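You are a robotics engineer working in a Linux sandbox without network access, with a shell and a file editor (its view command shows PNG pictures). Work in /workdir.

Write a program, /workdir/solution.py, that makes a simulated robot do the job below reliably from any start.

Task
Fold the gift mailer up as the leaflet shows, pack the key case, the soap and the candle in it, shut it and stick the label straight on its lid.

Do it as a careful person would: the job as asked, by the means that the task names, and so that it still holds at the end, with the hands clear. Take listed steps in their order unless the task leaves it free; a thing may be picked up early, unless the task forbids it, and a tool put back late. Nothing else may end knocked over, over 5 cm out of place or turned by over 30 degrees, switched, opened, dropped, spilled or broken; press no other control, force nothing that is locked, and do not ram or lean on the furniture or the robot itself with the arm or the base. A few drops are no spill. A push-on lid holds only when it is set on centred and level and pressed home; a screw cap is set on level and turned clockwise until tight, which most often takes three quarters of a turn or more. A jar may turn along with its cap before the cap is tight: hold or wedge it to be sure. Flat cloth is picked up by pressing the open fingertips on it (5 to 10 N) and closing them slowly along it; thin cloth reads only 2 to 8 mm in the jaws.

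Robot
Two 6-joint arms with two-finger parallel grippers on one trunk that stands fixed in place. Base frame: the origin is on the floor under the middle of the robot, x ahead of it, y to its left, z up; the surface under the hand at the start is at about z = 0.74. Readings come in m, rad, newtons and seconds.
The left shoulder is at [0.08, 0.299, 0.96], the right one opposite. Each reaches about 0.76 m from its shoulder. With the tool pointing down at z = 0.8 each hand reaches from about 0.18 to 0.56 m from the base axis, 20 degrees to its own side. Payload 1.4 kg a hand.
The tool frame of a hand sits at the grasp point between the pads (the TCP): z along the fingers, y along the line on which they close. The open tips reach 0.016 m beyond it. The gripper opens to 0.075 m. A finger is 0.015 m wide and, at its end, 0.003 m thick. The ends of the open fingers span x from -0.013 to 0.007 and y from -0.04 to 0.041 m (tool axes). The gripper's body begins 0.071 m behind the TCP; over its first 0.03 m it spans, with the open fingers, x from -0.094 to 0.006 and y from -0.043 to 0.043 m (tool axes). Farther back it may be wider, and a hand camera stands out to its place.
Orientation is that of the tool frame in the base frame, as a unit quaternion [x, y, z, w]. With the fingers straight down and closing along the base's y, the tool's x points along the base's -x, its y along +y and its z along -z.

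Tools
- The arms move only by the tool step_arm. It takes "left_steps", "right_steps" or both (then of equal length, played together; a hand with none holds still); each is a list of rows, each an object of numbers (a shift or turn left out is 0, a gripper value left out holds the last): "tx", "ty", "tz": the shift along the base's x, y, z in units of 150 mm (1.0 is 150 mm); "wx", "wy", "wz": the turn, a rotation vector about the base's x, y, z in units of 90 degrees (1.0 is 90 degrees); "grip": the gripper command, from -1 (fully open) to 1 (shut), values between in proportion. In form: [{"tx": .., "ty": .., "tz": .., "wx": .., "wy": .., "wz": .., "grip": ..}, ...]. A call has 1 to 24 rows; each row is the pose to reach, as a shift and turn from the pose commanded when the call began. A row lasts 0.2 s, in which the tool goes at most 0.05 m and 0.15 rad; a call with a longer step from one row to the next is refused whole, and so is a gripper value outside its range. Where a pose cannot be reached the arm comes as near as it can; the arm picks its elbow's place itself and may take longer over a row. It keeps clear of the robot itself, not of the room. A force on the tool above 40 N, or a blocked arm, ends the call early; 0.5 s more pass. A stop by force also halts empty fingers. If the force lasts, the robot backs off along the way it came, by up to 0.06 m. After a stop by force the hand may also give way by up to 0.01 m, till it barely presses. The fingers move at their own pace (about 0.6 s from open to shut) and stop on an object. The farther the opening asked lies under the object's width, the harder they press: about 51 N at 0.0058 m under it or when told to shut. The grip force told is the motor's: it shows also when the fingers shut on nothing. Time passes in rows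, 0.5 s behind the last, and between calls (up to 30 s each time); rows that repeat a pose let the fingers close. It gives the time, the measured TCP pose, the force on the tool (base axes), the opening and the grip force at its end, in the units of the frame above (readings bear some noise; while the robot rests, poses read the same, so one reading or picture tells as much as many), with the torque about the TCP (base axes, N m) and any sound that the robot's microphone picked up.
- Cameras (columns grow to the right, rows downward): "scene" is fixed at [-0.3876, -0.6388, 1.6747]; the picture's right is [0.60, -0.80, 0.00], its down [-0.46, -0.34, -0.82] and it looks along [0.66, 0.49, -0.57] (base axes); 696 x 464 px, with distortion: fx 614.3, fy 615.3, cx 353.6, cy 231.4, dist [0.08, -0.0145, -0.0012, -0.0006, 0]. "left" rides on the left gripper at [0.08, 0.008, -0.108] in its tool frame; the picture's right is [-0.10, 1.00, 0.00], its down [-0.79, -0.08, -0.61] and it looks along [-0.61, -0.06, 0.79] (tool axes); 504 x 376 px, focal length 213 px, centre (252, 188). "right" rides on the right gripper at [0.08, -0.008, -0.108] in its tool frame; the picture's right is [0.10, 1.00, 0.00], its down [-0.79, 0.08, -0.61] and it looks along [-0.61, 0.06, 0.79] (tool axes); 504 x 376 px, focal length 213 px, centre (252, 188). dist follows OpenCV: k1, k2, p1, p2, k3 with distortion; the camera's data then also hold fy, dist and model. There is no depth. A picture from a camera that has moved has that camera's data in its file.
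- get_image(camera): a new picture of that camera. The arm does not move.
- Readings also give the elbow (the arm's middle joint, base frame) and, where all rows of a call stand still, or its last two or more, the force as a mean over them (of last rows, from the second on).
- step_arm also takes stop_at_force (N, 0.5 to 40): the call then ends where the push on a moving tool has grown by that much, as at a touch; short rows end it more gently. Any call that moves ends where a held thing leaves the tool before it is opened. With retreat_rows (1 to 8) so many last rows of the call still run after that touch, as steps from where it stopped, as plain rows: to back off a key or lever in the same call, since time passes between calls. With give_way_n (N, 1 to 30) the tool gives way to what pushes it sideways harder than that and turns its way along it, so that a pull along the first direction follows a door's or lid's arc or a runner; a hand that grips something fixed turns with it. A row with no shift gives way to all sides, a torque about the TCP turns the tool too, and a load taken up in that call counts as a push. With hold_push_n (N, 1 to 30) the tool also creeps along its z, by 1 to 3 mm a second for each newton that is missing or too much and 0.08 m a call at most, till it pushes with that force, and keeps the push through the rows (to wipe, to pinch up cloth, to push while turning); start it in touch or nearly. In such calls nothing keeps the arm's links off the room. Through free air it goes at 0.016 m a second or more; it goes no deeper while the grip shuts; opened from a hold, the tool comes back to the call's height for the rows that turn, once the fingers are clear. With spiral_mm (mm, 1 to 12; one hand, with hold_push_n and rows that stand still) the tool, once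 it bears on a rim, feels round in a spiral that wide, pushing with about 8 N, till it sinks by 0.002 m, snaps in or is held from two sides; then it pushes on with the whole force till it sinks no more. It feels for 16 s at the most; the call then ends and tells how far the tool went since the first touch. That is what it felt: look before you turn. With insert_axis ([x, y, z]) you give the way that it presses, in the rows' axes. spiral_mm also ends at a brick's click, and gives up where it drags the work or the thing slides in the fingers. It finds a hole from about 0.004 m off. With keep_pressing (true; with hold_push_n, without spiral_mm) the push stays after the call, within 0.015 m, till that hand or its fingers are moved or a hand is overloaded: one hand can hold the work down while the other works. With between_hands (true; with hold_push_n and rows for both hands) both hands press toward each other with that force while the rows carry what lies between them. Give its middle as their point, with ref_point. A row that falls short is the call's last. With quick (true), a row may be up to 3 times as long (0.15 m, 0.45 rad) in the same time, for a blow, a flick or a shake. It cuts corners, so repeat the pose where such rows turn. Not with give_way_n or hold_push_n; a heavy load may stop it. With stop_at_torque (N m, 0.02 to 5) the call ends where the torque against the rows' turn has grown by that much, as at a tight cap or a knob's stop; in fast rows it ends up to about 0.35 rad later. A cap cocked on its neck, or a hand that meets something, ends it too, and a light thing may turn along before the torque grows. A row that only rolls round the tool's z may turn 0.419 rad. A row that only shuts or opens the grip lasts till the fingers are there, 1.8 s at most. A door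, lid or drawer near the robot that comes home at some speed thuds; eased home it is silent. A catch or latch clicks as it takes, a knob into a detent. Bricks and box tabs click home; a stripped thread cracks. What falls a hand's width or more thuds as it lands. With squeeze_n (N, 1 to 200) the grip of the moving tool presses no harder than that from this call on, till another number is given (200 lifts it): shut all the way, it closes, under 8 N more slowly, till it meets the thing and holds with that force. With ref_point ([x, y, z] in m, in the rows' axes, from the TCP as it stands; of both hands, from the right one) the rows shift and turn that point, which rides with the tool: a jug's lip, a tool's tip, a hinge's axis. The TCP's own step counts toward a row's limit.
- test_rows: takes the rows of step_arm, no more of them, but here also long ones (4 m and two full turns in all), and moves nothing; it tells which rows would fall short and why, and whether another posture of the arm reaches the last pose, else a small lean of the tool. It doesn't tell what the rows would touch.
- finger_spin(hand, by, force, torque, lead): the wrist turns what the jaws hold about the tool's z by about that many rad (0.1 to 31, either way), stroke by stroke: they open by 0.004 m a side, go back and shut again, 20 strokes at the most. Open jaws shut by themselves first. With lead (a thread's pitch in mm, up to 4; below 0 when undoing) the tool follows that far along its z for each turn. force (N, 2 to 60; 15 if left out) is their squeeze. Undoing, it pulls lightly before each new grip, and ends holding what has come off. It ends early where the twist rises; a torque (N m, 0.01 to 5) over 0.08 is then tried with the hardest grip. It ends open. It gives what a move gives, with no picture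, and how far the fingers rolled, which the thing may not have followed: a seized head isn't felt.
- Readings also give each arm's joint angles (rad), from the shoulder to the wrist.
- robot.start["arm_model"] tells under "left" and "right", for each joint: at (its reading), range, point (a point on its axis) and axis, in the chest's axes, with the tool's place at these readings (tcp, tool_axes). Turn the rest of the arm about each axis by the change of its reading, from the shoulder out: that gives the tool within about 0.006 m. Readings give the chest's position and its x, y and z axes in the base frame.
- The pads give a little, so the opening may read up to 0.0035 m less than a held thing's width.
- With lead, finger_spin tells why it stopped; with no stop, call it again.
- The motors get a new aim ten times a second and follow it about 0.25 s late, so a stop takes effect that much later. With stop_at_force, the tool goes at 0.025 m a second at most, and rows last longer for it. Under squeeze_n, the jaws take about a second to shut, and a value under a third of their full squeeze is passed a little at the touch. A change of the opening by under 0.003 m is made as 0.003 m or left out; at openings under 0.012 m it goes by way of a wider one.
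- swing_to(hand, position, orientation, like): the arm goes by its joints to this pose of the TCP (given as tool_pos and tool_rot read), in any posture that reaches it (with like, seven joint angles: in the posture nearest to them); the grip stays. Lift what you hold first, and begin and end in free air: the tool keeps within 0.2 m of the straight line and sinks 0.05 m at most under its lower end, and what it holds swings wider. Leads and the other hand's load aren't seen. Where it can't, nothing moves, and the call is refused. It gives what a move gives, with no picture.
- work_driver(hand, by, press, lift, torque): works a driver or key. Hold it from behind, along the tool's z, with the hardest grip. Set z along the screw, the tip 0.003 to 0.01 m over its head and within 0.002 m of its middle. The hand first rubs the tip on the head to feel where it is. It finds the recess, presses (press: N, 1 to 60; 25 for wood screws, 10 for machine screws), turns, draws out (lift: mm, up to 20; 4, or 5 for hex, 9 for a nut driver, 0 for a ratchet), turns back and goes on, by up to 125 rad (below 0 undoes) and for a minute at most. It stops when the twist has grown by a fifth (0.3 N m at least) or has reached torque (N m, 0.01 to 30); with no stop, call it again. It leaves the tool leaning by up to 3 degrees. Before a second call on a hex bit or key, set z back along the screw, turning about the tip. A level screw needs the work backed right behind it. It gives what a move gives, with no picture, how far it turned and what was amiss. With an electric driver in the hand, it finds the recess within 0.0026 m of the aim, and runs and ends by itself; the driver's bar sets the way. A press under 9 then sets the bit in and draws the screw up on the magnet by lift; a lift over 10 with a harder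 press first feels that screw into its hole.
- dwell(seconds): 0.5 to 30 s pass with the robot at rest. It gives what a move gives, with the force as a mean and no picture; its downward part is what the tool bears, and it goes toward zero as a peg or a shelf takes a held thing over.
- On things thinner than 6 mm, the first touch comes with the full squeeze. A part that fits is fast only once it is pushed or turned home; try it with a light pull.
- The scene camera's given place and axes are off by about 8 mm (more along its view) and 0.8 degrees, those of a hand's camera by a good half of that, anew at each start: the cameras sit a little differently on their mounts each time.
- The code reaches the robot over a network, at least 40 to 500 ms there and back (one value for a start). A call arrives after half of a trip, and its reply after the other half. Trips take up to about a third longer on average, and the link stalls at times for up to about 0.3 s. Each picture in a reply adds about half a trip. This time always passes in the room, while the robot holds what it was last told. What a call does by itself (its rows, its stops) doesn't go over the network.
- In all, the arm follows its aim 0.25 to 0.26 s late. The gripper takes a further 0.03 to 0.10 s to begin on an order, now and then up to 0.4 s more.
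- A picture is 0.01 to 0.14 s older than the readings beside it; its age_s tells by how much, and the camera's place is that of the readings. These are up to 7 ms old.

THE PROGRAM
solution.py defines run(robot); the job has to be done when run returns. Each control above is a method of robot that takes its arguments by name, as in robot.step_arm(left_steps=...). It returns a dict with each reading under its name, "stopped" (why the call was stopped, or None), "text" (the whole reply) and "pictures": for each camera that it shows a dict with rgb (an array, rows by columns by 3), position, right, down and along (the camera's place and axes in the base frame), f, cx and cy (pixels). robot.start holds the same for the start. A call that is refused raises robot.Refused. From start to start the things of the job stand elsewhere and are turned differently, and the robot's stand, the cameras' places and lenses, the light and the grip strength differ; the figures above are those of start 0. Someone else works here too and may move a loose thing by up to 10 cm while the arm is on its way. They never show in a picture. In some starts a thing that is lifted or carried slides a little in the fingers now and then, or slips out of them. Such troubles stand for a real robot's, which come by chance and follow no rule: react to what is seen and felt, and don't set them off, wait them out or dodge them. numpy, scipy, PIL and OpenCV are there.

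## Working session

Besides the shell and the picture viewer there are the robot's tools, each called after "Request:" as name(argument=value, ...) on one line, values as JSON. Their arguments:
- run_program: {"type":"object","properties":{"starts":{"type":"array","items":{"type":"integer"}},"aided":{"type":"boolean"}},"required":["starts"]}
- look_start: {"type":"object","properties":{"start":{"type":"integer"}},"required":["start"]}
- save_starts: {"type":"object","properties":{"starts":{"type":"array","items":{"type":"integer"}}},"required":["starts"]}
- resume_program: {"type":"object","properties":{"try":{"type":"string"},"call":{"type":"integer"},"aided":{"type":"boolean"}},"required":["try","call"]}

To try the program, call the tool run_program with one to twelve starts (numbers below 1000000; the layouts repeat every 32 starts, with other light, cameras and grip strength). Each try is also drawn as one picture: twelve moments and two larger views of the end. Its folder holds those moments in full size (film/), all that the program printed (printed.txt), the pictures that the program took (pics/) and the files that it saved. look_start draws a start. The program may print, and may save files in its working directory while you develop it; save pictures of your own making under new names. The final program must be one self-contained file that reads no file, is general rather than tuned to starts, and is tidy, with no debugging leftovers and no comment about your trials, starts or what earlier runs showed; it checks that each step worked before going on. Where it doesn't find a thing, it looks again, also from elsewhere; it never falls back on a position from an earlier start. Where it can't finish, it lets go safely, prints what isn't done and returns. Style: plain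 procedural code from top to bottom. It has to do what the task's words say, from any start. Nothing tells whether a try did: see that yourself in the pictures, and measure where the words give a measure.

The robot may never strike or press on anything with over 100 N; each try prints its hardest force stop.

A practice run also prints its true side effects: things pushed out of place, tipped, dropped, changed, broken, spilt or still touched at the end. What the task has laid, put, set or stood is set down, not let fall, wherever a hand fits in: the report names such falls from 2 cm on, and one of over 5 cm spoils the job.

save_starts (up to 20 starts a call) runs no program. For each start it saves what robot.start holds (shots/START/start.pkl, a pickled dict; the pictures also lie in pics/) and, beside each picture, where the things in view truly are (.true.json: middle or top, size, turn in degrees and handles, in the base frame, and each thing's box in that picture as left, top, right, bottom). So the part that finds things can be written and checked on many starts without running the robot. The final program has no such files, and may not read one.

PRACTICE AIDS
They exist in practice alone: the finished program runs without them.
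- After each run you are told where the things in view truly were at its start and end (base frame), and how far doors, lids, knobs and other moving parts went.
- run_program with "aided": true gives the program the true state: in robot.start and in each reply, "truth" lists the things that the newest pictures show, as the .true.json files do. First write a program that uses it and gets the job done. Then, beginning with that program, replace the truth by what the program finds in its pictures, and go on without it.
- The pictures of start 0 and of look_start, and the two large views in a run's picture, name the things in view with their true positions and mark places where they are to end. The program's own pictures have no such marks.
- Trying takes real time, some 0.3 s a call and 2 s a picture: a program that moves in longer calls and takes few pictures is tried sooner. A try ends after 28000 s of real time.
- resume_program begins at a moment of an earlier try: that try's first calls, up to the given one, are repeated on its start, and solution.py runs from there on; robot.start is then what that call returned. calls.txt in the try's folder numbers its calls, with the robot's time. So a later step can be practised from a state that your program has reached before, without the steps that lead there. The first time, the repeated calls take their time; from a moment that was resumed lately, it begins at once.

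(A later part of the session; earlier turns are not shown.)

```bash
cd /workdir; cat src/a.py src/b.py
```

```text
"""Folds a gift mailer, packs three gifts in it, shuts it and labels it, with two arms.

Poses are 4x4 matrices in metres.  Places on the mailer are told in millimetres in its own frame:
x to its right, y toward the lid, z up.  The side s is +1 for the right and -1 for the left.
"""
import re

import cv2
import numpy as np
from scipy import ndimage
from scipy.spatial.transform import Rotation

# ---------------------------------------------------------------- geometry

EX, EY, EZ = np.eye(3)
TABLE = 0.74


def unit(v):
    v = np.asarray(v, float)
    return v / np.linalg.norm(v)


def sincos(deg):
    return np.sin(np.radians(deg)), np.cos(np.radians(deg))


def rot(axis, deg):
    return cv2.Rodrigues(unit(axis) * np.radians(deg))[0]


def pose(p, R=np.eye(3)):
    T = np.eye(4)
    T[:3, :3], T[:3, 3] = R, p
    return T


def inv(T):
    return pose(-T[:3, :3].T @ T[:3, 3], T[:3, :3].T)


def apply(T, points):
    return np.asarray(points, float) @ T[:3, :3].T + T[:3, 3]


def frame(z, x):
    z = unit(z)
    x = unit(x - z * (x @ z))
    return np.column_stack([x, np.cross(z, x), z])


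def twist(v):
    return pose(v[:3], cv2.Rodrigues(np.asarray(v[3:], float))[0])


def untwist(T):
    return np.r_[T[:3, 3], Rotation.from_matrix(T[:3, :3]).as_rotvec()]


def offset(x, y, z):
    return pose(np.array([x, y, z]) / 1000)


def about(point, axis, deg):
    """A turn about an axis through a point (mm)."""
    R, p = rot(axis, deg), np.array(point) / 1000
    return pose(p - R @ p, R)


def on_table(x, y, yaw):
    return pose([x, y, TABLE], rot(EZ, yaw))


def yaw_of(T):
    return np.degrees(np.arctan2(T[1, 0], T[0, 0]))


def wrap(deg, period=360):
    return (deg + period / 2) % period - period / 2


def between(A, B, t):
    turn = Rotation.from_matrix(B[:3, :3] @ A[:3, :3].T).as_rotvec()
    return pose(A[:3, 3] + t * (B[:3, 3] - A[:3, 3]), cv2.Rodrigues(turn * t)[0] @ A[:3, :3])


def distance(A, B):
    d = untwist(inv(A) @ B)
    return np.linalg.norm(d[:3]), np.linalg.norm(d[3:])


# ---------------------------------------------------------------- the arms

LEFT, RIGHT = -1, 1
NAME = {LEFT: "left", RIGHT: "right"}
Q_LOW = np.array([-2.583, -1.536, 0.035, -1.536, 0.035, -2.059])
Q_HIGH = np.array([3.019, 2.059, 3.054, 1.536, 3.107, 2.059])
Q_REF = np.array([0, 0, np.pi / 2, 0, np.pi / 2, 0])
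TIP = np.array([0.001, 0, 0.016])
WRIST = np.array([-0.044, 0, -0.1663])


def foot(s):
    return np.array([0.06, -0.3 * s, 0.96])


def forward(s, q):
    """The tool's pose at these joint angles, and a point on each joint's axis with its direction."""
    points = foot(s) + [(0, 0, 0), (0.02, 0, 0), (0.02, 0, 0.264), (0.265, 0, 0.324), (0.339, 0, 0.324), (0.339, 0, 0.324)]
    axes = np.array([s * EZ, EY, EY, EY, -s * EZ, s * EX])
    T = np.eye(4)
    for i in range(6):
        points[i], axes[i] = apply(T, points[i]), T[:3, :3] @ axes[i]
        R = cv2.Rodrigues(axes[i] * (q[i] - Q_REF[i]))[0]
        T = pose(points[i] - R @ points[i], R) @ T
    return T @ pose(foot(s) + [0.5053, 0, 0.28], frame(EX, -EZ)), points, axes


def inverse(s, T):
    """The joint angles for a tool pose, or None if it is too far."""
    x, z, w = T[:3, 0], T[:3, 2], apply(T, WRIST) - foot(s)
    yaw = np.arctan2(w[1], w[0])
    out = np.array([np.cos(yaw), np.sin(yaw), 0])
    bend = np.arcsin(np.clip(z @ np.cross(EZ, out), -1, 1))
    pitch = np.pi / 2 - np.arctan2(z @ out, -z[2])
    r, h = np.hypot(w[0], w[1]) - 0.02 - 0.074 * np.cos(pitch), w[2] + 0.074 * np.sin(pitch)
    upper, fore, d = 0.264, np.hypot(0.245, 0.06), np.hypot(r, h)
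    c = (upper ** 2 + d ** 2 - fore ** 2) / (2 * upper * d)
    if abs(c) > 1:
        return None
    shoulder = np.arctan2(r, h) - np.arccos(c)
    slope = np.arctan2(upper * np.cos(shoulder) - h, r - upper * np.sin(shoulder)) + np.arctan2(0.06, 0.245)
    x0 = -np.sin(pitch) * out - np.cos(pitch) * EZ
    roll = np.arctan2(np.cross(x0, x) @ z, x0 @ x)
    return np.array([s * yaw, shoulder, slope - shoulder + np.pi / 2, pitch - slope, np.pi / 2 - s * bend, s * roll])


def slack(s, T):
    """About how far (rad) the arm is from its limits and from the robot's platform in this pose."""
    q = inverse(s, T)
    if q is None:
        return -1.0
    return min((q - Q_LOW).min(), (Q_HIGH - q).min(), q[2] - 0.35, 8 * (apply(T, WRIST)[0] - 0.205))


def weight_torques(s, q):
    T, P, A = forward(s, q)
    at = np.array([(P[1] + P[2]) / 2, (P[2] + P[3]) / 2, 0.3 * P[3] + 0.7 * P[4], *apply(T, [(-0.044, 0, -0.15), (-0.04, 0, -0.085)])])
    weights = 9.81 * np.array([1.47, 0.98, 0.47, 0.4, 0.7])
    levers = np.array([0 * EZ] + [weights[i - 1:] @ (at[i - 1:] - P[i]) for i in range(1, 6)])
    return levers[:, 0] * A[:, 1] - levers[:, 1] * A[:, 0]


# ---------------------------------------------------------------- the mailer's shape

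CARD = 0.0026
# Each panel of the flat blank: its parent, the crease's distance from the middle, its outline.
PANELS = {
    "base": (None, None, [(88.2, -51.5), (88.2, 51.5), (-88.2, 51.5), (-88.2, -51.5)]),
    "front": ("base", (0, -51.5), [(85, -120.4), (85, -51.5), (-85, -51.5), (-85, -120.4)]),
    "back": ("base", (0, 51.5), [(85, 51.5), (85, 120.4), (-85, 120.4), (-85, 51.5)]),
    "lid": ("back", (0, 120.4), [(77.5, 120.4), (77.5, 220), (-77.5, 220), (-77.5, 120.4)]),
    "tuck": ("lid", (0, 220), [(72.2, 220), (72.2, 263.4), (67.6, 275.7), (55.3, 283.2),
                               (-55.3, 283.2), (-67.6, 275.7), (-72.2, 263.4), (-72.2, 220)]),
}
for side, word in NAME.items():
    for part, parent, crease, outline in (
            (" front ear", "front", 85, [(85, -118.6), (107.6, -116.9), (132.2, -102.5), (132.2, -58), (130, -53), (85, -53)]),
            (" back ear", "back", 85, [(85, 53), (130, 53), (132.2, 58), (132.2, 102.5), (107.6, 116.9), (85, 118.6)]),
            (" outer", "base", 88.2, [(88.2, -52.3), (157.3, -52.3), (157.3, 52.3), (88.2, 52.3)]),
            (" top", word + " outer", 157.3, [(157.3, -48.8), (164.1, -48.8), (164.1, 48.8), (157.3, 48.8)]),
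            (" inner", word + " top", 164.1, [(164.1, -48.6), (231.5, -45.7), (231.5, 45.7), (164.1, 48.6)]),
            (" wing", "lid", 77.5, [(77.5, 123.2), (91.6, 126.6), (106.2, 133.8), (122.3, 147.7), (136.8, 166.5),
                                    (136.8, 192.7), (77.5, 213.8)])):
        PANELS[word + part] = (parent, (crease * side, 0), [(x * side, y) for x, y in outline[::side]])
CREASES = list(PANELS)[1:]
OUTLINES = [np.array(outline) / 1000 for _, _, outline in PANELS.values()]


def bend(name, deg):
    """The turn of a panel about its own crease."""
    x, y = PANELS[name][1]
    return about((x, y, 1.4), (y, -x, 0), deg)


def panel_poses(bends):
    """Where the flat coordinates of each panel lie in the mailer's frame when the creases have these angles."""
    out = {"base": np.eye(4)}
    for name in CREASES:
        out[name] = out[PANELS[name][0]] @ bend(name, bends.get(name, 0))
    return out


def hangs_from(name, crease):
    return name == crease or (name != "base" and hangs_from(PANELS[name][0], crease))


def inside(outline, xy):
    edge, to = np.roll(outline, -1, 0) - outline, xy[:, None] - outline
    return (edge[:, 0] * to[..., 1] - edge[:, 1] * to[..., 0] > -2e-5).all(1)


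def rim_samples():
    """Rows of x, y, tangent, panel number and whether the edge is a cut one, every 4 mm round each panel."""
    rows = []
    for k, (name, outline) in enumerate(zip(PANELS, OUTLINES)):
        kin = [o for other, o in zip(PANELS, OUTLINES) if name == PANELS[other][0] or other == PANELS[name][0]]
        for a, b in zip(outline, np.roll(outline, -1, 0)):
            n, t = int(np.linalg.norm(b - a) / 0.004) - 1, unit(b - a)
            for p in a + np.outer((np.arange(n) + 1) / (n + 1), b - a):
                notch = (name == "front" and np.hypot(p[0], p[1] + 0.12) < 0.014) or (abs(p[0]) > 0.231 and abs(p[1]) < 0.011)
                if not notch:
                    beyond = p + 0.002 * np.array([[t[1], -t[0]]])
                    rows.append([*p, *t, k, not any(inside(o, beyond)[0] for o in kin)])
    return np.array(rows)


RIM = rim_samples()
RIM_PANEL = RIM[:, 4].astype(int)
RIM_MOVES = np.array([[hangs_from(name, crease) for crease in CREASES] for name in PANELS])[RIM_PANEL]


# ---------------------------------------------------------------- what the robot believes

# One Kalman filter holds each arm's errors (joint offsets, camera mount, sag, foot), the scene camera's
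# error, the mailer's pose (as a small change of belief["box"]) and the angles of its creases.
PART = {LEFT: np.arange(24), RIGHT: np.arange(24, 48), "scene": np.arange(48, 54), "box": np.arange(54, 60),
        "bends": np.arange(60, 60 + len(CREASES))}
ARM_MEAN = np.r_[np.zeros(12), 0, 0.0006, 0.0001, 0.002, 0.001, 0, 0.0016, 0, -0.0013, 0, -0.008, 0]
ARM_SPREAD = np.r_[0.02, 0.02, 0.02, 0.035, 0.03, 0.04, 0.003, 0.003, 0.005, 0.006, 0.006, 0.006,
                   1e-5, 0.0004, 0.0008, 0.002, 0.002, 1e-5, 0.005, 0.003, 0.002, 0.009, 0.005, 0.001]
JOINT_PLAY = np.array([0.002, 0.001, 0.001, 0.002, 0.003, 0.004])
belief = {"x": np.r_[ARM_MEAN, ARM_MEAN, np.zeros(12 + len(CREASES))],
          "P": np.diag(np.r_[ARM_SPREAD, ARM_SPREAD, 0.008, 0.008, 0.014, 0.01, 0.01, 0.01, np.full(6 + len(CREASES), 1e-3)] ** 2),
          "box": np.eye(4), "mount": {}}


def forget(index, mean, spread):
    belief["x"][index] = mean
    belief["P"][index, :] = belief["P"][:, index] = 0
    belief["P"][index, index] = np.square(spread)


def expect_box(B, mm, deg, lying=True):
    """Believe that the mailer is at B, give or take so much; when lying, flat on the table."""
    rise, tilt = (0.3, 0.2) if lying else (mm, deg)
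    belief["box"] = on_table(B[0, 3], B[1, 3], yaw_of(B)) if lying else B
    forget(PART["box"], 0, np.r_[np.array([mm, mm, rise]) / 1000, np.radians([tilt, tilt, deg])])


def expect_bend(name, deg, spread):
    forget(PART["bends"][CREASES.index(name)], np.radians(deg), np.radians(spread))


def box(x=None):
    return belief["box"] @ twist((belief["x"] if x is None else x)[PART["box"]])


def bends():
    return dict(zip(CREASES, np.degrees(belief["x"][PART["bends"]])))


def doubt(name):
    i = PART["bends"][CREASES.index(name)]
    return np.degrees(np.sqrt(belief["P"][i, i]))


def panel(name):
    return box() @ panel_poses(bends())[name]


def foot_error(s, errors):
    return pose(foot(s)) @ twist(errors[18:24]) @ pose(-foot(s))


def true_tool(s, q, x=None):
    errors = (belief["x"] if x is None else x)[PART[s]]
    return foot_error(s, errors) @ forward(s, q + errors[:6] + errors[12:18] * weight_torques(s, q))[0]


def motor_angles(s, T):
    errors = belief["x"][PART[s]]
    q = inverse(s, inv(foot_error(s, errors)) @ T)
    return None if q is None else q - errors[:6] - errors[12:18] * weight_torques(s, q)


def kalman(J, miss, R):
    gain = belief["P"] @ J.T @ np.linalg.inv(J @ belief["P"] @ J.T + R)
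    belief["x"] = belief["x"] + gain @ miss
    P = belief["P"] - gain @ J @ belief["P"]
    belief["P"] = (P + P.T) / 2


# ---------------------------------------------------------------- pictures

def prepare(source, raw, readings):
    """A picture with its arm's angles and with maps of how teal each pixel is."""
    pic = dict(raw, source=source)
    if source != "scene":
        pic["q"] = np.delete(readings[NAME[source] + "_joint angles"], 2)
    r, g, b = cv2.split(cv2.GaussianBlur(pic["rgb"].astype(np.float32), (0, 0), 0.6))
    cool = 0.6 * g + 0.4 * b
    pic["cool"] = cool - r
    pic["teal"] = (cool - r) / (cool + r + 10)
    pic["teal"][(pic["teal"] > 0) & ((b > 1.35 * g + 4) | (b < 0.55 * g - 4))] = 0
    return pic


def given_camera(pic):
    return pose(pic["position"], frame(pic["along"], np.array(pic["right"])))


def camera(pic, x=None):
    x, source = belief["x"] if x is None else x, pic["source"]
    if source == "scene":
        return given_camera(pic) @ twist(x[PART[source]])
    return true_tool(source, pic["q"], x) @ belief["mount"][source] @ twist(x[PART[source]][6:12])


def project(pic, C, points):
    v = apply(inv(C), points)
    x, y = v[..., 0] / np.maximum(v[..., 2], 1e-3), v[..., 1] / np.maximum(v[..., 2], 1e-3)
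    if "dist" in pic:
        k1, k2, p1, p2, k3 = pic["dist"]
        r2 = np.minimum(x * x + y * y, 1.5)
        g = 1 + r2 * (k1 + r2 * (k2 + r2 * k3))
        x, y = x * g + 2 * p1 * x * y + p2 * (r2 + 2 * x * x), y * g + p1 * (r2 + 2 * y * y) + 2 * p2 * x * y
    return np.stack([x * pic["f"] + pic["cx"], y * pic.get("fy", pic["f"]) + pic["cy"]], -1)


def sample(image, uv, fill=np.nan):
    return ndimage.map_coordinates(image, [uv[..., 1], uv[..., 0]], order=1, cval=fill)


def across(pic, C, points, tangents):
    """Where points of a line show in the picture, and the line's normal there."""
    uv = project(pic, C, points)
    t = project(pic, C, points + tangents * 1e-3) - uv
    t /= np.linalg.norm(t, axis=1)[:, None] + 1e-12
    return uv, np.c_[-t[:, 1], t[:, 0]]


def top_view(pic, image, xs, ys, z):
    """The picture as a map of the level plane at height z."""
    C, (X, Y) = camera(pic), np.meshgrid(xs, ys, indexing="ij")
    points = np.dstack([X, Y, np.full_like(X, z)])
    return np.where(apply(inv(C), points)[..., 2] > 0.03, sample(image, project(pic, C, points)), np.nan)


def camera_slopes(pic, C, points, normals):
    """How far points move along their normals in the picture for a small twist of the camera."""
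    uv = project(pic, C, points)
    return np.stack([((project(pic, C @ twist(e * 1e-5), points) - uv) * normals).sum(1) / 1e-5 for e in np.eye(6)], 1)


def fit_mount(s, pics):
    """Find how a hand's camera sits, from the outline of its open fingers, which stays colourless in all pictures."""
    finger = np.array([(6.1, 56.9, -40.1), (6.7, 44.6, -12.5), (7.2, 40.8, 6.4), (5.7, 40.2, 15.9), (5.0, 37.8, 15.9),
                       (-5.2, 37.7, 16.1), (-18.8, 38.1, 3.5), (-34.3, 38.7, -17.7)]) / 1000
    points, tangents = [], []
    for sign in (1, -1):
        corners = finger * [1, sign, 1]
        for a, b, n in zip(corners, corners[1:], (8, 8, 8, 2, 3, 8, 8)):
            points += [a + (b - a) * (i + 0.5) / n for i in range(n)]
            tangents += [unit(b - a) * sign] * n
    points, tangents = np.array(points), np.array(tangents)
    pic, colour, C = pics[0], np.mean([np.abs(p["cool"]) for p in pics], 0), belief["mount"][s]
    uv, normals = across(pic, C, points, tangents)
    shifts = np.mgrid[-18:19, -18:19].reshape(2, -1).T
    step = sample(colour, uv + shifts[:, None] + 3 * normals, 0) - sample(colour, uv + shifts[:, None] - 3 * normals, 0)
    m = np.r_[-shifts[np.clip(step, -15, 15).sum(1).argmax()] * 0.15 / pic["f"], 0, 0, 0, 0]
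    prior = 1 / ARM_SPREAD[6:12] ** 2
    for reach in (5, 4, 3, 2.5):
        uv, normals = across(pic, C @ twist(m), points, tangents)
        v = sample(colour, uv[:, None] + np.linspace(-reach, reach, 21)[:, None] * normals[:, None], 0)
        low, high = v[:, :2].mean(1), v[:, -2:].mean(1)
        off = (0.5 - np.clip((v - low[:, None]) / (high - low + 1e-6)[:, None], 0, 1).mean(1)) * 2.1 * reach
        w = ((high > low + 12) & (low < 0.45 * high)) / (1 + (3 * off / reach) ** 2)
        J = camera_slopes(pic, C @ twist(m), points, normals)
        H = J.T @ (J * w[:, None]) + np.diag(prior)
        m = m + np.linalg.solve(H, J.T @ (w * off) - prior * m)
    if w.sum() < 30:
        return False
    i = PART[s][6:12]
    belief["x"][i], belief["P"][np.ix_(i, i)] = m, np.linalg.inv(H)
    return True


def match_blank(pics, centre, span, yaws):
    """The pose of the flat blank that covers the most teal, and the share of its area that is seen to be teal."""
    cell, n, m = 0.004, 75, int(span / 0.004)
    steps = cell * np.arange(-n - m, n + m + 1)
    maps = [top_view(pic, pic["teal"], centre[0] + steps, centre[1] + steps, TABLE + CARD) for pic in pics]
    vote = np.clip(sum((t > 0.12) * 1.0 - (t < -0.1) for t in maps), -1, 1).astype(np.float32)
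    best, share = None, -1
    for yaw in yaws:
        shape = np.zeros((2 * n + 1, 2 * n + 1), np.float32)
        for outline in OUTLINES:
            corners = (outline @ rot(EZ, yaw)[:2, :2].T / cell + n)[:, ::-1]
            cv2.fillConvexPoly(shape, np.round(corners * 8).astype(np.int32), 1, shift=3)
        score = cv2.matchTemplate(vote, shape, cv2.TM_CCORR) / shape.sum()
        if score.max() > share:
            i, j = np.unravel_index(score.argmax(), score.shape)
            best, share = on_table(centre[0] + (i - m) * cell, centre[1] + (j - m) * cell, yaw), score.max()
    return best, share


def card_hit(poses, eye, points):
    """For the ray to each point, the share of the way at which it meets each panel (inf if it misses)."""
    hits = np.full((len(points), len(poses)), np.inf)
    for k, (T, outline) in enumerate(zip(poses, OUTLINES)):
        start, way = apply(inv(T), eye), (points - eye) @ T[:3, :3]
        t = (CARD / 2 - start[2]) / (way[:, 2] + 1e-12)
        hits[:, k] = np.where((t > 0) & inside(outline, start[:2] + t[:, None] * way[:, :2]), t, np.inf)
    return hits


def seen_rim(pic, C, angles):
    """The rim points of the faces that a camera sees, with the card's cut edge or the room next to them."""
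    poses = np.array(list(panel_poses(dict(zip(CREASES, np.degrees(angles)))).values()))
    R, eye = poses[RIM_PANEL, :3, :3], C[:3, 3]
    middle = np.einsum("nij,nj->ni", R, np.c_[RIM[:, :2], np.full(len(RIM), CARD / 2)]) + poses[RIM_PANEL, :3, 3]
    tangents = np.einsum("nij,nj->ni", R[..., :2], RIM[:, 2:4])
    facing = ((eye - middle) * R[..., 2]).sum(1) / np.linalg.norm(eye - middle, axis=1)
    half = np.sign(facing)[:, None] * R[..., 2] * CARD / 2
    points = middle + half
    uv, normals = across(pic, C, points, tangents * np.sign(facing)[:, None])
    depth = apply(inv(C), points)[:, 2]
    keep = (abs(facing) > 0.12) & (depth > 0.03) & (uv > 0).all(1) & (uv < pic["teal"].shape[::-1]).all(1)
    outward = normals @ C[:3, :2].T * (depth / pic["f"])[:, None]
    cut_width = ((project(pic, C, middle - half) - uv) * normals).sum(1) * RIM[:, 5]
    others = RIM_PANEL[keep, None] != np.arange(len(poses))
    within = np.where(others, card_hit(poses, eye, (points - 2 * outward)[keep]), np.inf).min(1)
    beyond = np.where(others, card_hit(poses, eye, (points + 3 * outward)[keep]), np.inf).min(1)
    good = (within > 1) & (np.isinf(beyond) | ((beyond > 1 + 0.006 / depth[keep]) & (cut_width[keep] > 2)))
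    index = np.flatnonzero(keep)[good]
    J = np.zeros((len(index), len(CREASES)))
    for k, name in enumerate(CREASES):
        (x, y), T = PANELS[name][1], poses[k + 1]
        swing = np.cross(T[:3, :3] @ unit((y, -x, 0)), points[index] - apply(T, (x / 1000, y / 1000, CARD / 2)))
        J[:, k] = RIM_MOVES[index, k] * ((project(pic, C, points[index] + 1e-5 * swing) - uv[index]) * normals[index]).sum(1) / 1e-5
    J = np.c_[camera_slopes(pic, C, points[index], normals[index]), J]
    return uv[index], normals[index], J, np.isinf(beyond[good]), index


def find_edges(pic, uv, normals, reach, against_room):
    """How far along each normal the teal ends, whether such an end was found, and whether the view is free there."""
    s, k = np.arange(-reach - 3, reach + 3.01, 0.5), 5
    at = uv[:, None] + s[:, None] * normals[:, None]
    teal, cool = sample(pic["teal"], at), np.nan_to_num(sample(pic["cool"], at))
    drop = np.nan_to_num(teal[:, k - 2:-k - 2] - teal[:, k + 2:len(s) - k + 2])
    ends = np.where(against_room[:, None], teal[:, 2 * k:] < -0.1, (teal[:, k + 2:len(s) - k + 2] < 0.1) & (drop > 0.15) & (reach < 10))
    score = np.where((teal[:, :-2 * k] > 0.12) & ends, drop * (1 - 0.4 * abs(s[k:-k]) / reach), 0)
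    j = score.argmax(1) + k
    run = cool[np.arange(len(uv))[:, None], j[:, None] + np.arange(-k, k + 1)]
    run = np.minimum.accumulate(run, axis=1)
    high, low = run[:, :2].mean(1), run[:, -1]
    off = s[j] - 2.75 + 0.5 * np.clip((run - low[:, None]) / (high - low + 1e-6)[:, None], 0, 1).sum(1)
    free = ((teal[:, [0, -1]] > 0.12) | (teal[:, [0, -1]] < -0.1)).all(1)
    return off, score.max(1) > 0.03, free


def fit_box(pic, start=None):
    """Fit the mailer's outline to a picture and update the belief.  Gives the share of the outline that fits."""
    def view(x):
        return inv(box(x)) @ camera(pic, x)
    C0, angles, n = view(belief["x"]), belief["x"][PART["bends"]], 6 + len(CREASES)
    link, noise = np.zeros((n, len(belief["x"]))), np.diag(np.r_[[2e-4] * 3, [5e-4] * 3, [0.004] * len(CREASES)] ** 2)
    link[6:, PART["bends"]] = np.eye(len(CREASES))
    for i in np.r_[PART[pic["source"]], PART["box"]]:
        link[:6, i] = untwist(inv(C0) @ view(belief["x"] + 1e-5 * (np.arange(len(belief["x"])) == i))) / 1e-5
    if pic["source"] != "scene":
        play = link[:, PART[pic["source"]][:6]] * JOINT_PLAY
        noise += play @ play.T
    spread = link @ belief["P"] @ link.T + noise
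    prior, m = np.linalg.inv(spread), np.zeros(n)
    if start is not None:
        m[:6] = untwist(inv(C0) @ inv(start) @ camera(pic))
    for limit in (40, 30, 20, 14, 9, 6, 4, 3, 3):
        uv, normals, J, against_room, index = seen_rim(pic, C0 @ twist(m[:6]), angles + m[6:])
        if len(uv) < 20:
            return 0
        unsure = np.sqrt(((J @ spread) * J).sum(1))
        reach = int(min(limit, 4 + 3 * np.percentile(unsure, 80)))
        off, found, free = find_edges(pic, uv, normals, reach, against_room)
        found &= abs(off) < 3 + 3.5 * unsure
        scale, d = max(0.6, reach / 4), np.zeros(n)
        for _ in range(6):
            w = found / (1 + ((off - J @ d) / scale) ** 2)
            H = J.T @ (J * w[:, None]) / scale ** 2
            d = np.linalg.solve(H + prior, J.T @ (w * off) / scale ** 2 - prior @ m)
        m = m + d
    fits = found & (abs(off - J @ d) < 1.5)
    share = fits.sum() / max(1, (fits | (free & against_room)).sum())
    pic["fit"] = (uv, fits, free, index, m @ prior @ m)
    if fits.sum() < 20 or share < 0.5:
        return 0
    R = np.linalg.inv(H / 2 + 1e-4 * prior)
    kalman(link, m + R @ prior @ m / 2, R + noise)
    return share
```

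```bash
cd /workdir; cat src/c.py src/d.py src/dev.py src/p.py; cat tools/b.sh tools/ck.py tools/m.sh
```

```text
# ---------------------------------------------------------------- moving and looking

class Trouble(Exception):
    """A step did not work."""


state = {"robot": None, "now": None, "aim": {}, "jaws": {LEFT: 75, RIGHT: 75}, "heard": ""}


def begin(robot):
    state["robot"], state["now"] = robot, robot.start
    for s, word in NAME.items():
        state["aim"][s] = reading(s)
        belief["mount"][s] = inv(reading(s)) @ given_camera(robot.start["pictures"][word])


def reading(s):
    now = state["now"]
    return pose(now[NAME[s] + "_tool_pos"], Rotation.from_quat(now[NAME[s] + "_tool_rot"]).as_matrix())


def where(s):
    return true_tool(s, inverse(s, reading(s)))


def aimed(s):
    return true_tool(s, inverse(s, state["aim"][s]))


def opening(s):
    return 1000 * state["now"][NAME[s] + "_opening"]


def force(s):
    return np.array(state["now"][NAME[s] + "_wrist_force"])


def tip(T):
    return apply(T, TIP)


def raised(T, mm):
    return offset(0, 0, mm) @ T


def backed(T, mm):
    return T @ offset(0, 0, -mm)


def hand(s, at, cam, lean=0, tilt=0, point=(1, 0, 16)):
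    """The pose that puts a point of the hand at a place (both mm), told for the right hand and mirrored for the left.

    The camera's side faces the azimuth cam; the hand leans toward that side, then tilts toward its -y finger.
    """
    R = frame(-EZ, rot(EZ, cam) @ EX) @ rot(EX, tilt) @ rot(EY, -lean)
    return np.diag([s, 1, 1, 1]) @ pose((np.array(at) - R @ point) / 1000, R) @ np.diag([1, s, 1, 1])


def command_for(s, T):
    q = motor_angles(s, T)
    if q is None or (q < Q_LOW - 0.15).any() or (q > Q_HIGH + 0.15).any():
        raise Trouble(f"the {NAME[s]} hand cannot reach {np.round(tip(T), 2)}")
    return forward(s, np.clip(q, Q_LOW, Q_HIGH))[0]


def row(s, command, jaws):
    now = state["aim"][s]
    shift = (command[:3, 3] - now[:3, 3]) / 0.15
    turn = Rotation.from_matrix(command[:3, :3] @ now[:3, :3].T).as_rotvec() / (np.pi / 2)
    values = [*shift, *turn, np.clip(1 - jaws / 37.5, -1, 1)]
    return dict(zip(("tx", "ty", "tz", "wx", "wy", "wz", "grip"), map(float, values)))


def play(paths, **options):
    """Run equally long lists of (command, opening), one for each hand that moves."""
    while next(iter(paths.values())):
        rows = {NAME[s] + "_steps": [row(s, *step) for step in path[:24]] for s, path in paths.items()}
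        reply = state["now"] = state["robot"].step_arm(**rows, **options)
        state["heard"] += str(reply.get("heard", ""))
        stop = reply["stopped"] and re.search(r"row (\d+)", reply["text"])
        done = min(int(stop.group(1)) if stop else 24, len(next(iter(rows.values()))))
        for s, path in paths.items():
            state["aim"][s], state["jaws"][s] = path[done - 1]
            if reply["stopped"]:
                state["aim"][s] = reading(s)
        if reply["stopped"] and "left the tool" not in reply["stopped"]:
            raise Trouble(reply["stopped"])
        paths = {s: path[done:] for s, path in paths.items()}
        if reply["stopped"]:
            again = {s: (path[0][0] if path else state["aim"][s], state["jaws"][s]) for s, path in paths.items()}
            paths = {s: [(between(state["aim"][s], again[s][0], t), again[s][1]) for t in (0.3, 0.6)] + path for s, path in paths.items()}


def move(ways, step=30, turn=7, **options):
    """Move the hands in step through waypoints, each a pose or (pose, opening), in rows of so many mm and degrees."""
    at = {s: (aimed(s), state["jaws"][s]) for s in ways}
    paths = {s: [] for s in ways}
    for k in range(max(map(len, ways.values()))):
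        to = {s: way[min(k, len(way) - 1)] for s, way in ways.items()}
        to = {s: w if isinstance(w, tuple) else (w, at[s][1]) for s, w in to.items()}
        far, wide = np.max([distance(at[s][0], to[s][0]) for s in ways], 0)
        n = max(1, int(np.ceil(max(1000 * far / step, np.degrees(wide) / turn))))
        for s in ways:
            paths[s] += [(command_for(s, between(at[s][0], to[s][0], t)), at[s][1] + t * (to[s][1] - at[s][1]))
                         for t in np.arange(1, n + 1) / n]
        at = to
    play(paths, **options)


def go(s, *way, **options):
    move({s: way}, **options)


def travel(s, *way, jaws=None):
    """Go through free air by the joints, which never asks for a posture that the arm cannot take."""
    q, path = inverse(s, state["aim"][s]), []
    for T in way:
        goal = inverse(s, command_for(s, T))
        fine = [forward(s, q + t * (goal - q))[0] for t in np.linspace(0, 1, 9)]
        far, wide = 8 * np.max([distance(A, B) for A, B in zip(fine, fine[1:])], 0)
        n = max(1, int(np.ceil(max(far / 0.04, wide / 0.135))))
        path += [(forward(s, q + t * (goal - q))[0], state["jaws"][s] if jaws is None else jaws) for t in np.arange(1, n + 1) / n]
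        q = goal
    play({s: path})


def set_jaws(s, mm, **options):
    play({s: [(state["aim"][s], mm)]}, **options)


def wait(seconds):
    state["now"] = state["robot"].dwell(seconds=seconds)


def resync(s, T):
    """Go to T by an absolute command, after a call in which the robot has shifted the command by itself."""
    C = command_for(s, T)
    state["now"] = state["robot"].swing_to(hand=NAME[s], position=C[:3, 3].tolist(),
                                           orientation=Rotation.from_matrix(C[:3, :3]).as_quat().tolist())
    state["aim"][s] = C


def settle(s, T, times=2):
    """Correct the command until the fingertips stand where T has them, in spite of the joints' friction."""
    for _ in range(times):
        miss = tip(T) - tip(where(s))
        if np.linalg.norm(miss) > 0.001:
            go(s, pose(0.9 * miss) @ aimed(s))


def feel_down(s, depth, push=4):
    """Lower the hand in small steps until something bears it."""
    for _ in range(int(depth / 3) + 1):
        go(s, raised(aimed(s), -3))
        if tip(where(s))[2] - tip(aimed(s))[2] > 0.002 and force(s)[2] > push:
            return True
    return False


def picture(source):
    name = NAME.get(source, source)
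    return prepare(source, state["robot"].get_image(camera=name)["pictures"][name], state["now"])


def look(*sources):
    """Update the belief about the mailer from these cameras; True if any of them saw it as expected."""
    return max(fit_box(picture(source)) for source in sources) > 0


# ---------------------------------------------------------------- finding the blank

def pointing(at, toward, lean, heading):
    """A hand with its tips at a place in the room, pointing down but for a lean toward an azimuth."""
    sn, cs = sincos(toward)
    R = rot([sn, -cs, 0], lean) @ rot(EZ, heading) @ frame(-EZ, -EX)
    return pose(np.array(at) - R @ TIP, R)


def parked(s):
    return pointing([0.22, -0.45 * s, 0.98], 0, 0, -20 * s)


def expect_flat(spread=0.3):
    for name in CREASES:
        expect_bend(name, 0, spread)


def fit_blank(pic):
    start, share = match_blank([pic], box()[:2, 3], 0.06, yaw_of(box()) + np.arange(-10, 11, 2))
    return share > 0.1 and fit_box(pic, start) > 0


def survey():
    """Find the blank, and learn the errors of both arms by looking at it from several sides."""
    pics = {s: [prepare(s, state["now"]["pictures"][word], state["now"])] for s, word in NAME.items()}
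    move({s: [parked(s)] for s in NAME})
    views = [picture("scene")]
    B, share = match_blank(views, (0.42, 0.03), 0.25, np.arange(0, 360, 4))
    expect_box(B, 20, 2.5)
    expect_flat()
    for s in NAME:
        x, y = min(B[0, 3], 0.42), B[1, 3]
        for dx, dy, z, toward, lean, heading in ((0, 0.06, 0.89, 30, 15, 30), (-0.02, 0.05, 0.82, 90, 35, -20), (0, 0.03, 0.83, 40, 25, 100)):
            go(s, pointing((x + dx, y - s * dy, z), s * toward, lean, s * heading))
            pics[s].append(picture(s))
        go(s, parked(s))
        fit_mount(s, pics[s])
        views += pics[s][1:]
    fits = [fit_blank(pic) for pic in views]
    print(fits); align(); tell("survey")  #D


# ---------------------------------------------------------------- folding

def away(s):
    return box() @ hand(s, (230, -20, 200), -90, 10, -10)


def holding(s, name):
    """The hand's pose in the flat coordinates of the panel that it holds."""
    return inv(panel(name)) @ where(s)


def expect_held(s, name, grip, mm, deg, lying=False, **angles):
    for crease, (angle, spread) in angles.items():
        expect_bend(crease.replace("_", " "), angle, spread)
    expect_box(where(s) @ inv(grip) @ inv(panel_poses(bends())[name]), mm, deg, lying)


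def card_in(s):
    return 1.2 < opening(s) < 4.5


def take_flap(s):
    """Pin the blank, flick the end of a side flap up with a fingertip, get under it and grip it."""
    B = box()

    def pin(z):
        return B @ hand(-s, (0, 18, z), -60, 20, -15)

    def edge(x, z, tilt=22, lean=0):
        return box() @ hand(s, (x, 22, z), -90, lean, -tilt, (1, -12, 16))
    move({-s: [(pin(40), 0)], s: [(edge(240, 60), 24)]})
    look(-s)
    go(-s, pin(-1), step=10)
    look(s)
    go(s, edge(237, 12), edge(237, 0), step=10)
    go(s, edge(221, 0), step=1, hold_push_n=1)
    go(s, edge(221, 7), edge(239, 7), edge(237, 0), step=3)
    go(s, edge(222, 0), step=1, hold_push_n=1)
    go(s, edge(221, 20), edge(216, 32, 45, 10), edge(203, 38, 56, 20), step=4)
    resync(s, edge(203, 38, 56, 20))
    go(s, (box() @ hand(s, (200.5, 22, 38.8), -90, 20, -56), 0))
    set_jaws(s, 0)
    print("flap", opening(s))  #D
    go(-s, pin(30), B @ hand(-s, (120, -60, 130), -60, 20, -15))


WALL_GRIP = hand(RIGHT, (50, -99.5, 1.4), 0, 42, 90)


def hand_over():
    flap_grip = hand(LEFT, (208, 22, 1.4), -90, 20, -90)
    B = on_table(0.37, 0.04, -75) @ about((55, 283, 0), -EX, 45) @ about((55, 0, 0), EY, 10)
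    go(LEFT, B @ flap_grip, step=20)
    expect_flat(2)
    expect_held(LEFT, "left inner", flap_grip, 8, 4, left_outer=(0, 5), left_top=(0, 4), left_inner=(0, 4))
    travel(RIGHT, backed(B @ WALL_GRIP @ offset(0, 15, 0), 55), jaws=75)
    look("scene", RIGHT)
    tell("lifted")  #D
    G = panel("front") @ WALL_GRIP
    go(RIGHT, backed(G, 45), G)
    settle(RIGHT, G)
    set_jaws(RIGHT, 0)
    print("wall", opening(RIGHT))  #D
    A = aimed(LEFT)
    set_jaws(LEFT, 30)
    go(LEFT, backed(A, 50))
    expect_flat(2)
    expect_held(RIGHT, "front", WALL_GRIP, 4, 3, left_outer=(0, 5), left_top=(0, 4), left_inner=(0, 4))
    look("scene", LEFT)
    tell("handed")  #D


def crease_back_wall():
    """With the front wall in one hand and a wing of the lid in the other, shut the blank like a book."""
    grip, wing_grip = holding(RIGHT, "front"), hand(LEFT, (85, 192, 1.3), -90, 0, -90)
    B = raised(on_table(0.39, 0.1, -61), 247) @ about((0, 0, 0), EY, 34.5) @ about((0, 0, 0), -EX, 36)
    travel(LEFT, parked(LEFT), jaws=60)
    go(RIGHT, B @ grip)
    expect_held(RIGHT, "front", grip, 3, 1.5, front=(0, 3), back=(0, 2), lid=(0, 2))
    travel(LEFT, backed(B @ wing_grip, 150), backed(B @ wing_grip, 70))
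    look("scene", LEFT, RIGHT)
    tell("book")  #D
    G = panel("left wing") @ wing_grip
    go(LEFT, backed(G, 65), G)
    settle(LEFT, G)
    set_jaws(LEFT, 0)
    print("wing", opening(LEFT))  #D
    mark("wing")  #D
    grip, B, G = holding(RIGHT, "front"), box(), holding(LEFT, "back")

    def shut(deg):
        return B @ bend("back", deg) @ G
    for a in ((20, 40, 60), (80, 100, 120), (135, 145), (156,)):  #D
        go(LEFT, *map(shut, a), step=12); ang("front", "back", "lid", "left wing"); brief(LEFT); print()  #D
    settle(LEFT, shut(156))
    ang("front", "back", "lid", "left wing"); picture("scene")  #D
    wait(14)
    go(LEFT, *map(shut, (135, 115, 95)), step=12)
    ang("front", "back", "lid", "left wing")  #D
    set_jaws(LEFT, 50)
    go(LEFT, backed(shut(95), 75))
    expect_held(RIGHT, "front", grip, 3, 2, front=(0, 5), back=(95, 8), lid=(0, 5))
    look("scene", LEFT, RIGHT)
    tell("creased")  #D
    travel(LEFT, parked(LEFT))


def lay_down(B):
    """Set the blank down by its front wall, which bends that wall upright."""
    grip = holding(RIGHT, "front")

    def at(pitch, front, z=0):
        return raised(B, z) @ about((0, 51.5, 0), -EX, pitch) @ bend("front", front) @ grip
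    go(RIGHT, at(50, 0, 60))
    go(RIGHT, at(50, 0, 5), at(35, 25), at(20, 55), at(0, 90, 9), step=12, turn=5)
    feel_down(RIGHT, 18)
    expect_held(RIGHT, "front", grip, 6, 3, True, front=(87, 3), back=(bends()["back"], 4))
    travel(LEFT, away(LEFT))
    look("scene", LEFT)
    tell("laid")  #D


# ---- development only
import pickle, copy, base64, zlib, time as _time
LOG = []; DEV = {"tf": {}, "D": np.eye(4), "n0": 0}
np.set_printoptions(precision=1, suppress=True, linewidth=200)
TN = {"base": "", "front": " front wall", "back": " back wall", "lid": " lid", "tuck": " tuck flap"}
TC = {"base": (0, 0), "front": (0, -86), "back": (0, 86), "lid": (0, 170.3), "tuck": (0, 251)}
for _n, _s in (("left", -1), ("right", 1)):
    for _a, _b, _c in (("back ear", "back ear", (107.6, 84.6)), ("front ear", "front ear", (107.6, -84.6)), ("inner", "inner wall", (197.85, 0)), ("wing", "lid wing", (102.2, 170)), ("outer", "outer wall", (122.9, 0)), ("top", "wall top", (160.9, 0))):
        TN[_n + " " + _a] = f" {_n} {_b}"; TC[_n + " " + _a] = (_c[0] * _s, _c[1])
def snap(): return copy.deepcopy(({k: v for k, v in state.items() if k not in ("robot", "now")}, belief, DEV))
class Spy:
    def __init__(self, robot): self.r = robot; self.start = robot.start; self.Refused = robot.Refused
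    def __getattr__(self, name):
        def call(**k):
            r = getattr(self.r, name)(**k); LOG.append([name, dict(r), k.get("camera"), None])
            if r.get("stopped"): print("STOP", calls(), r["stopped"][:60])
            if "heard" in r["text"]: print("HEARD", calls(), r.get("heard"))
            if r.get("truth"): DEV["truth"] = r["truth"]; true_state()
            return r
        return call
def calls(): return DEV["n0"] + len(LOG)
_fit_box = fit_box
def fit_box(pic, start=None):
    before = snap(); share = _fit_box(pic, start)
    if LOG: LOG[-1][3] = (pic.get("fit"), share, before, pic.get("q"))
    if not share: print("NOFIT", calls())
    return share
MARKS = {}
def mark(name):
    wait(0.5); MARKS[name] = (calls(), snap()); print("MARK", name, calls())
def save(): pickle.dump((LOG, MARKS, DEV["n0"]), open("log.pkl", "wb"))
def restore(robot):
    n, (st, b, d) = pickle.loads(zlib.decompress(base64.b64decode(SAVED)))
    state.update(st, robot=Spy(robot), now=robot.start); belief.update(b); DEV.update(d, n0=n)
def true_state():
    t = {k["name"]: k for k in DEV.get("truth", [])}; F = DEV["tf"]; seen = []
    for n in TN:
        k = t.get("gift mailer" + TN[n])
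        if k and "now" in k: F[n] = k["now"]
        if k and (n == "base" or PANELS[n][0] in seen): seen.append(n)
    DEV["fresh"] = [n for n in TN if "gift mailer" + TN[n] in t]
    if len(seen) < 3: return None, F
    P = panel_poses(F)
    A = np.array([apply(P[n], [TC[n][0] / 1000, TC[n][1] / 1000, 0.0013]) for n in seen]); B = np.array([t["gift mailer" + TN[n]]["centre"] for n in seen])
    R = Rotation.align_vectors(B - B.mean(0), A - A.mean(0))[0].as_matrix()
    return DEV["D"] @ pose(B.mean(0) - R @ A.mean(0), R), F
def ab(n): return "".join(w[0] for w in n.split()) if " " in n else n[:2]
def tell(tag="", est=True):
    B, F = true_state(); b = bends()
    d = "?" if B is None else "%.0f %.0f %.0f|%.0f %.0f %.0f" % (*(untwist(inv(box()) @ B) * np.repeat([1000, 57.3], 3)),)
    print(tag, "[%s]" % d, " ".join("%s=%.0f%s" % (ab(n), v, "/%.0f" % b[n] if est and abs(b[n] - v) > 3 else "") for n, v in F.items() if n in DEV["fresh"] and (abs(v) > 2.5 or abs(b[n]) > 4)))
def ang(*names):
    true_state(); print("<" + " ".join("%.0f" % DEV["tf"].get(n, 0) + "?" * (n not in DEV["fresh"]) for n in names) + ">", end=" ")
def brief(s, point=(1, 0, 16)):
    p = apply(inv(box()) @ where(s), np.array(point) * [1, s, 1] / 1000) * 1000
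    print("(%.0f %.0f %.0f|%.0f %.0f %.0f)" % (*p, *(box()[:3, :3] @ force(s))), end=" ")
def align():
    DEV["D"] = np.eye(4); B = true_state()[0]
    if B is not None: DEV["D"] = on_table(box()[0, 3], box()[1, 3], yaw_of(box())) @ inv(on_table(B[0, 3], B[1, 3], yaw_of(B)))
def run(robot):
  try:
    begin(Spy(robot)); survey(); mark("seen")
    take_flap(LEFT); mark("flap"); hand_over(); mark("handed"); crease_back_wall(); mark("creased"); lay_down(on_table(0.38, 0.04, -97)); mark("laid")
  finally: save()
#!/bin/bash
# build solution.py for development: parts + dev + saved + probe
cd /workdir/src; cat a.py b.py c.py d.py $(ls e.py f.py g.py 2>/dev/null) dev.py saved.py ${1:-p.py} > ../solution.py; cd ..; python3 -m py_compile solution.py && echo built
import sys,pickle,base64,zlib,glob
run=glob.glob(f'/workdir/runs/{sys.argv[1]}*')[0];L,M,_=pickle.load(open(run+'/log.pkl','rb'))
open('/workdir/src/saved.py','w').write('SAVED = %r\n'%base64.b64encode(zlib.compress(pickle.dumps(M[sys.argv[2]]))).decode());print(run.split('/')[-1],'call',M[sys.argv[2]][0])
#!/bin/bash
# montage of the last run's pictures: m.sh cols scale [idx...]
cd /workdir; r=$(ls runs | tail -1); c=$1; s=$2; shift 2; python3 tools/pics.py $r $c $s - "$@"
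```

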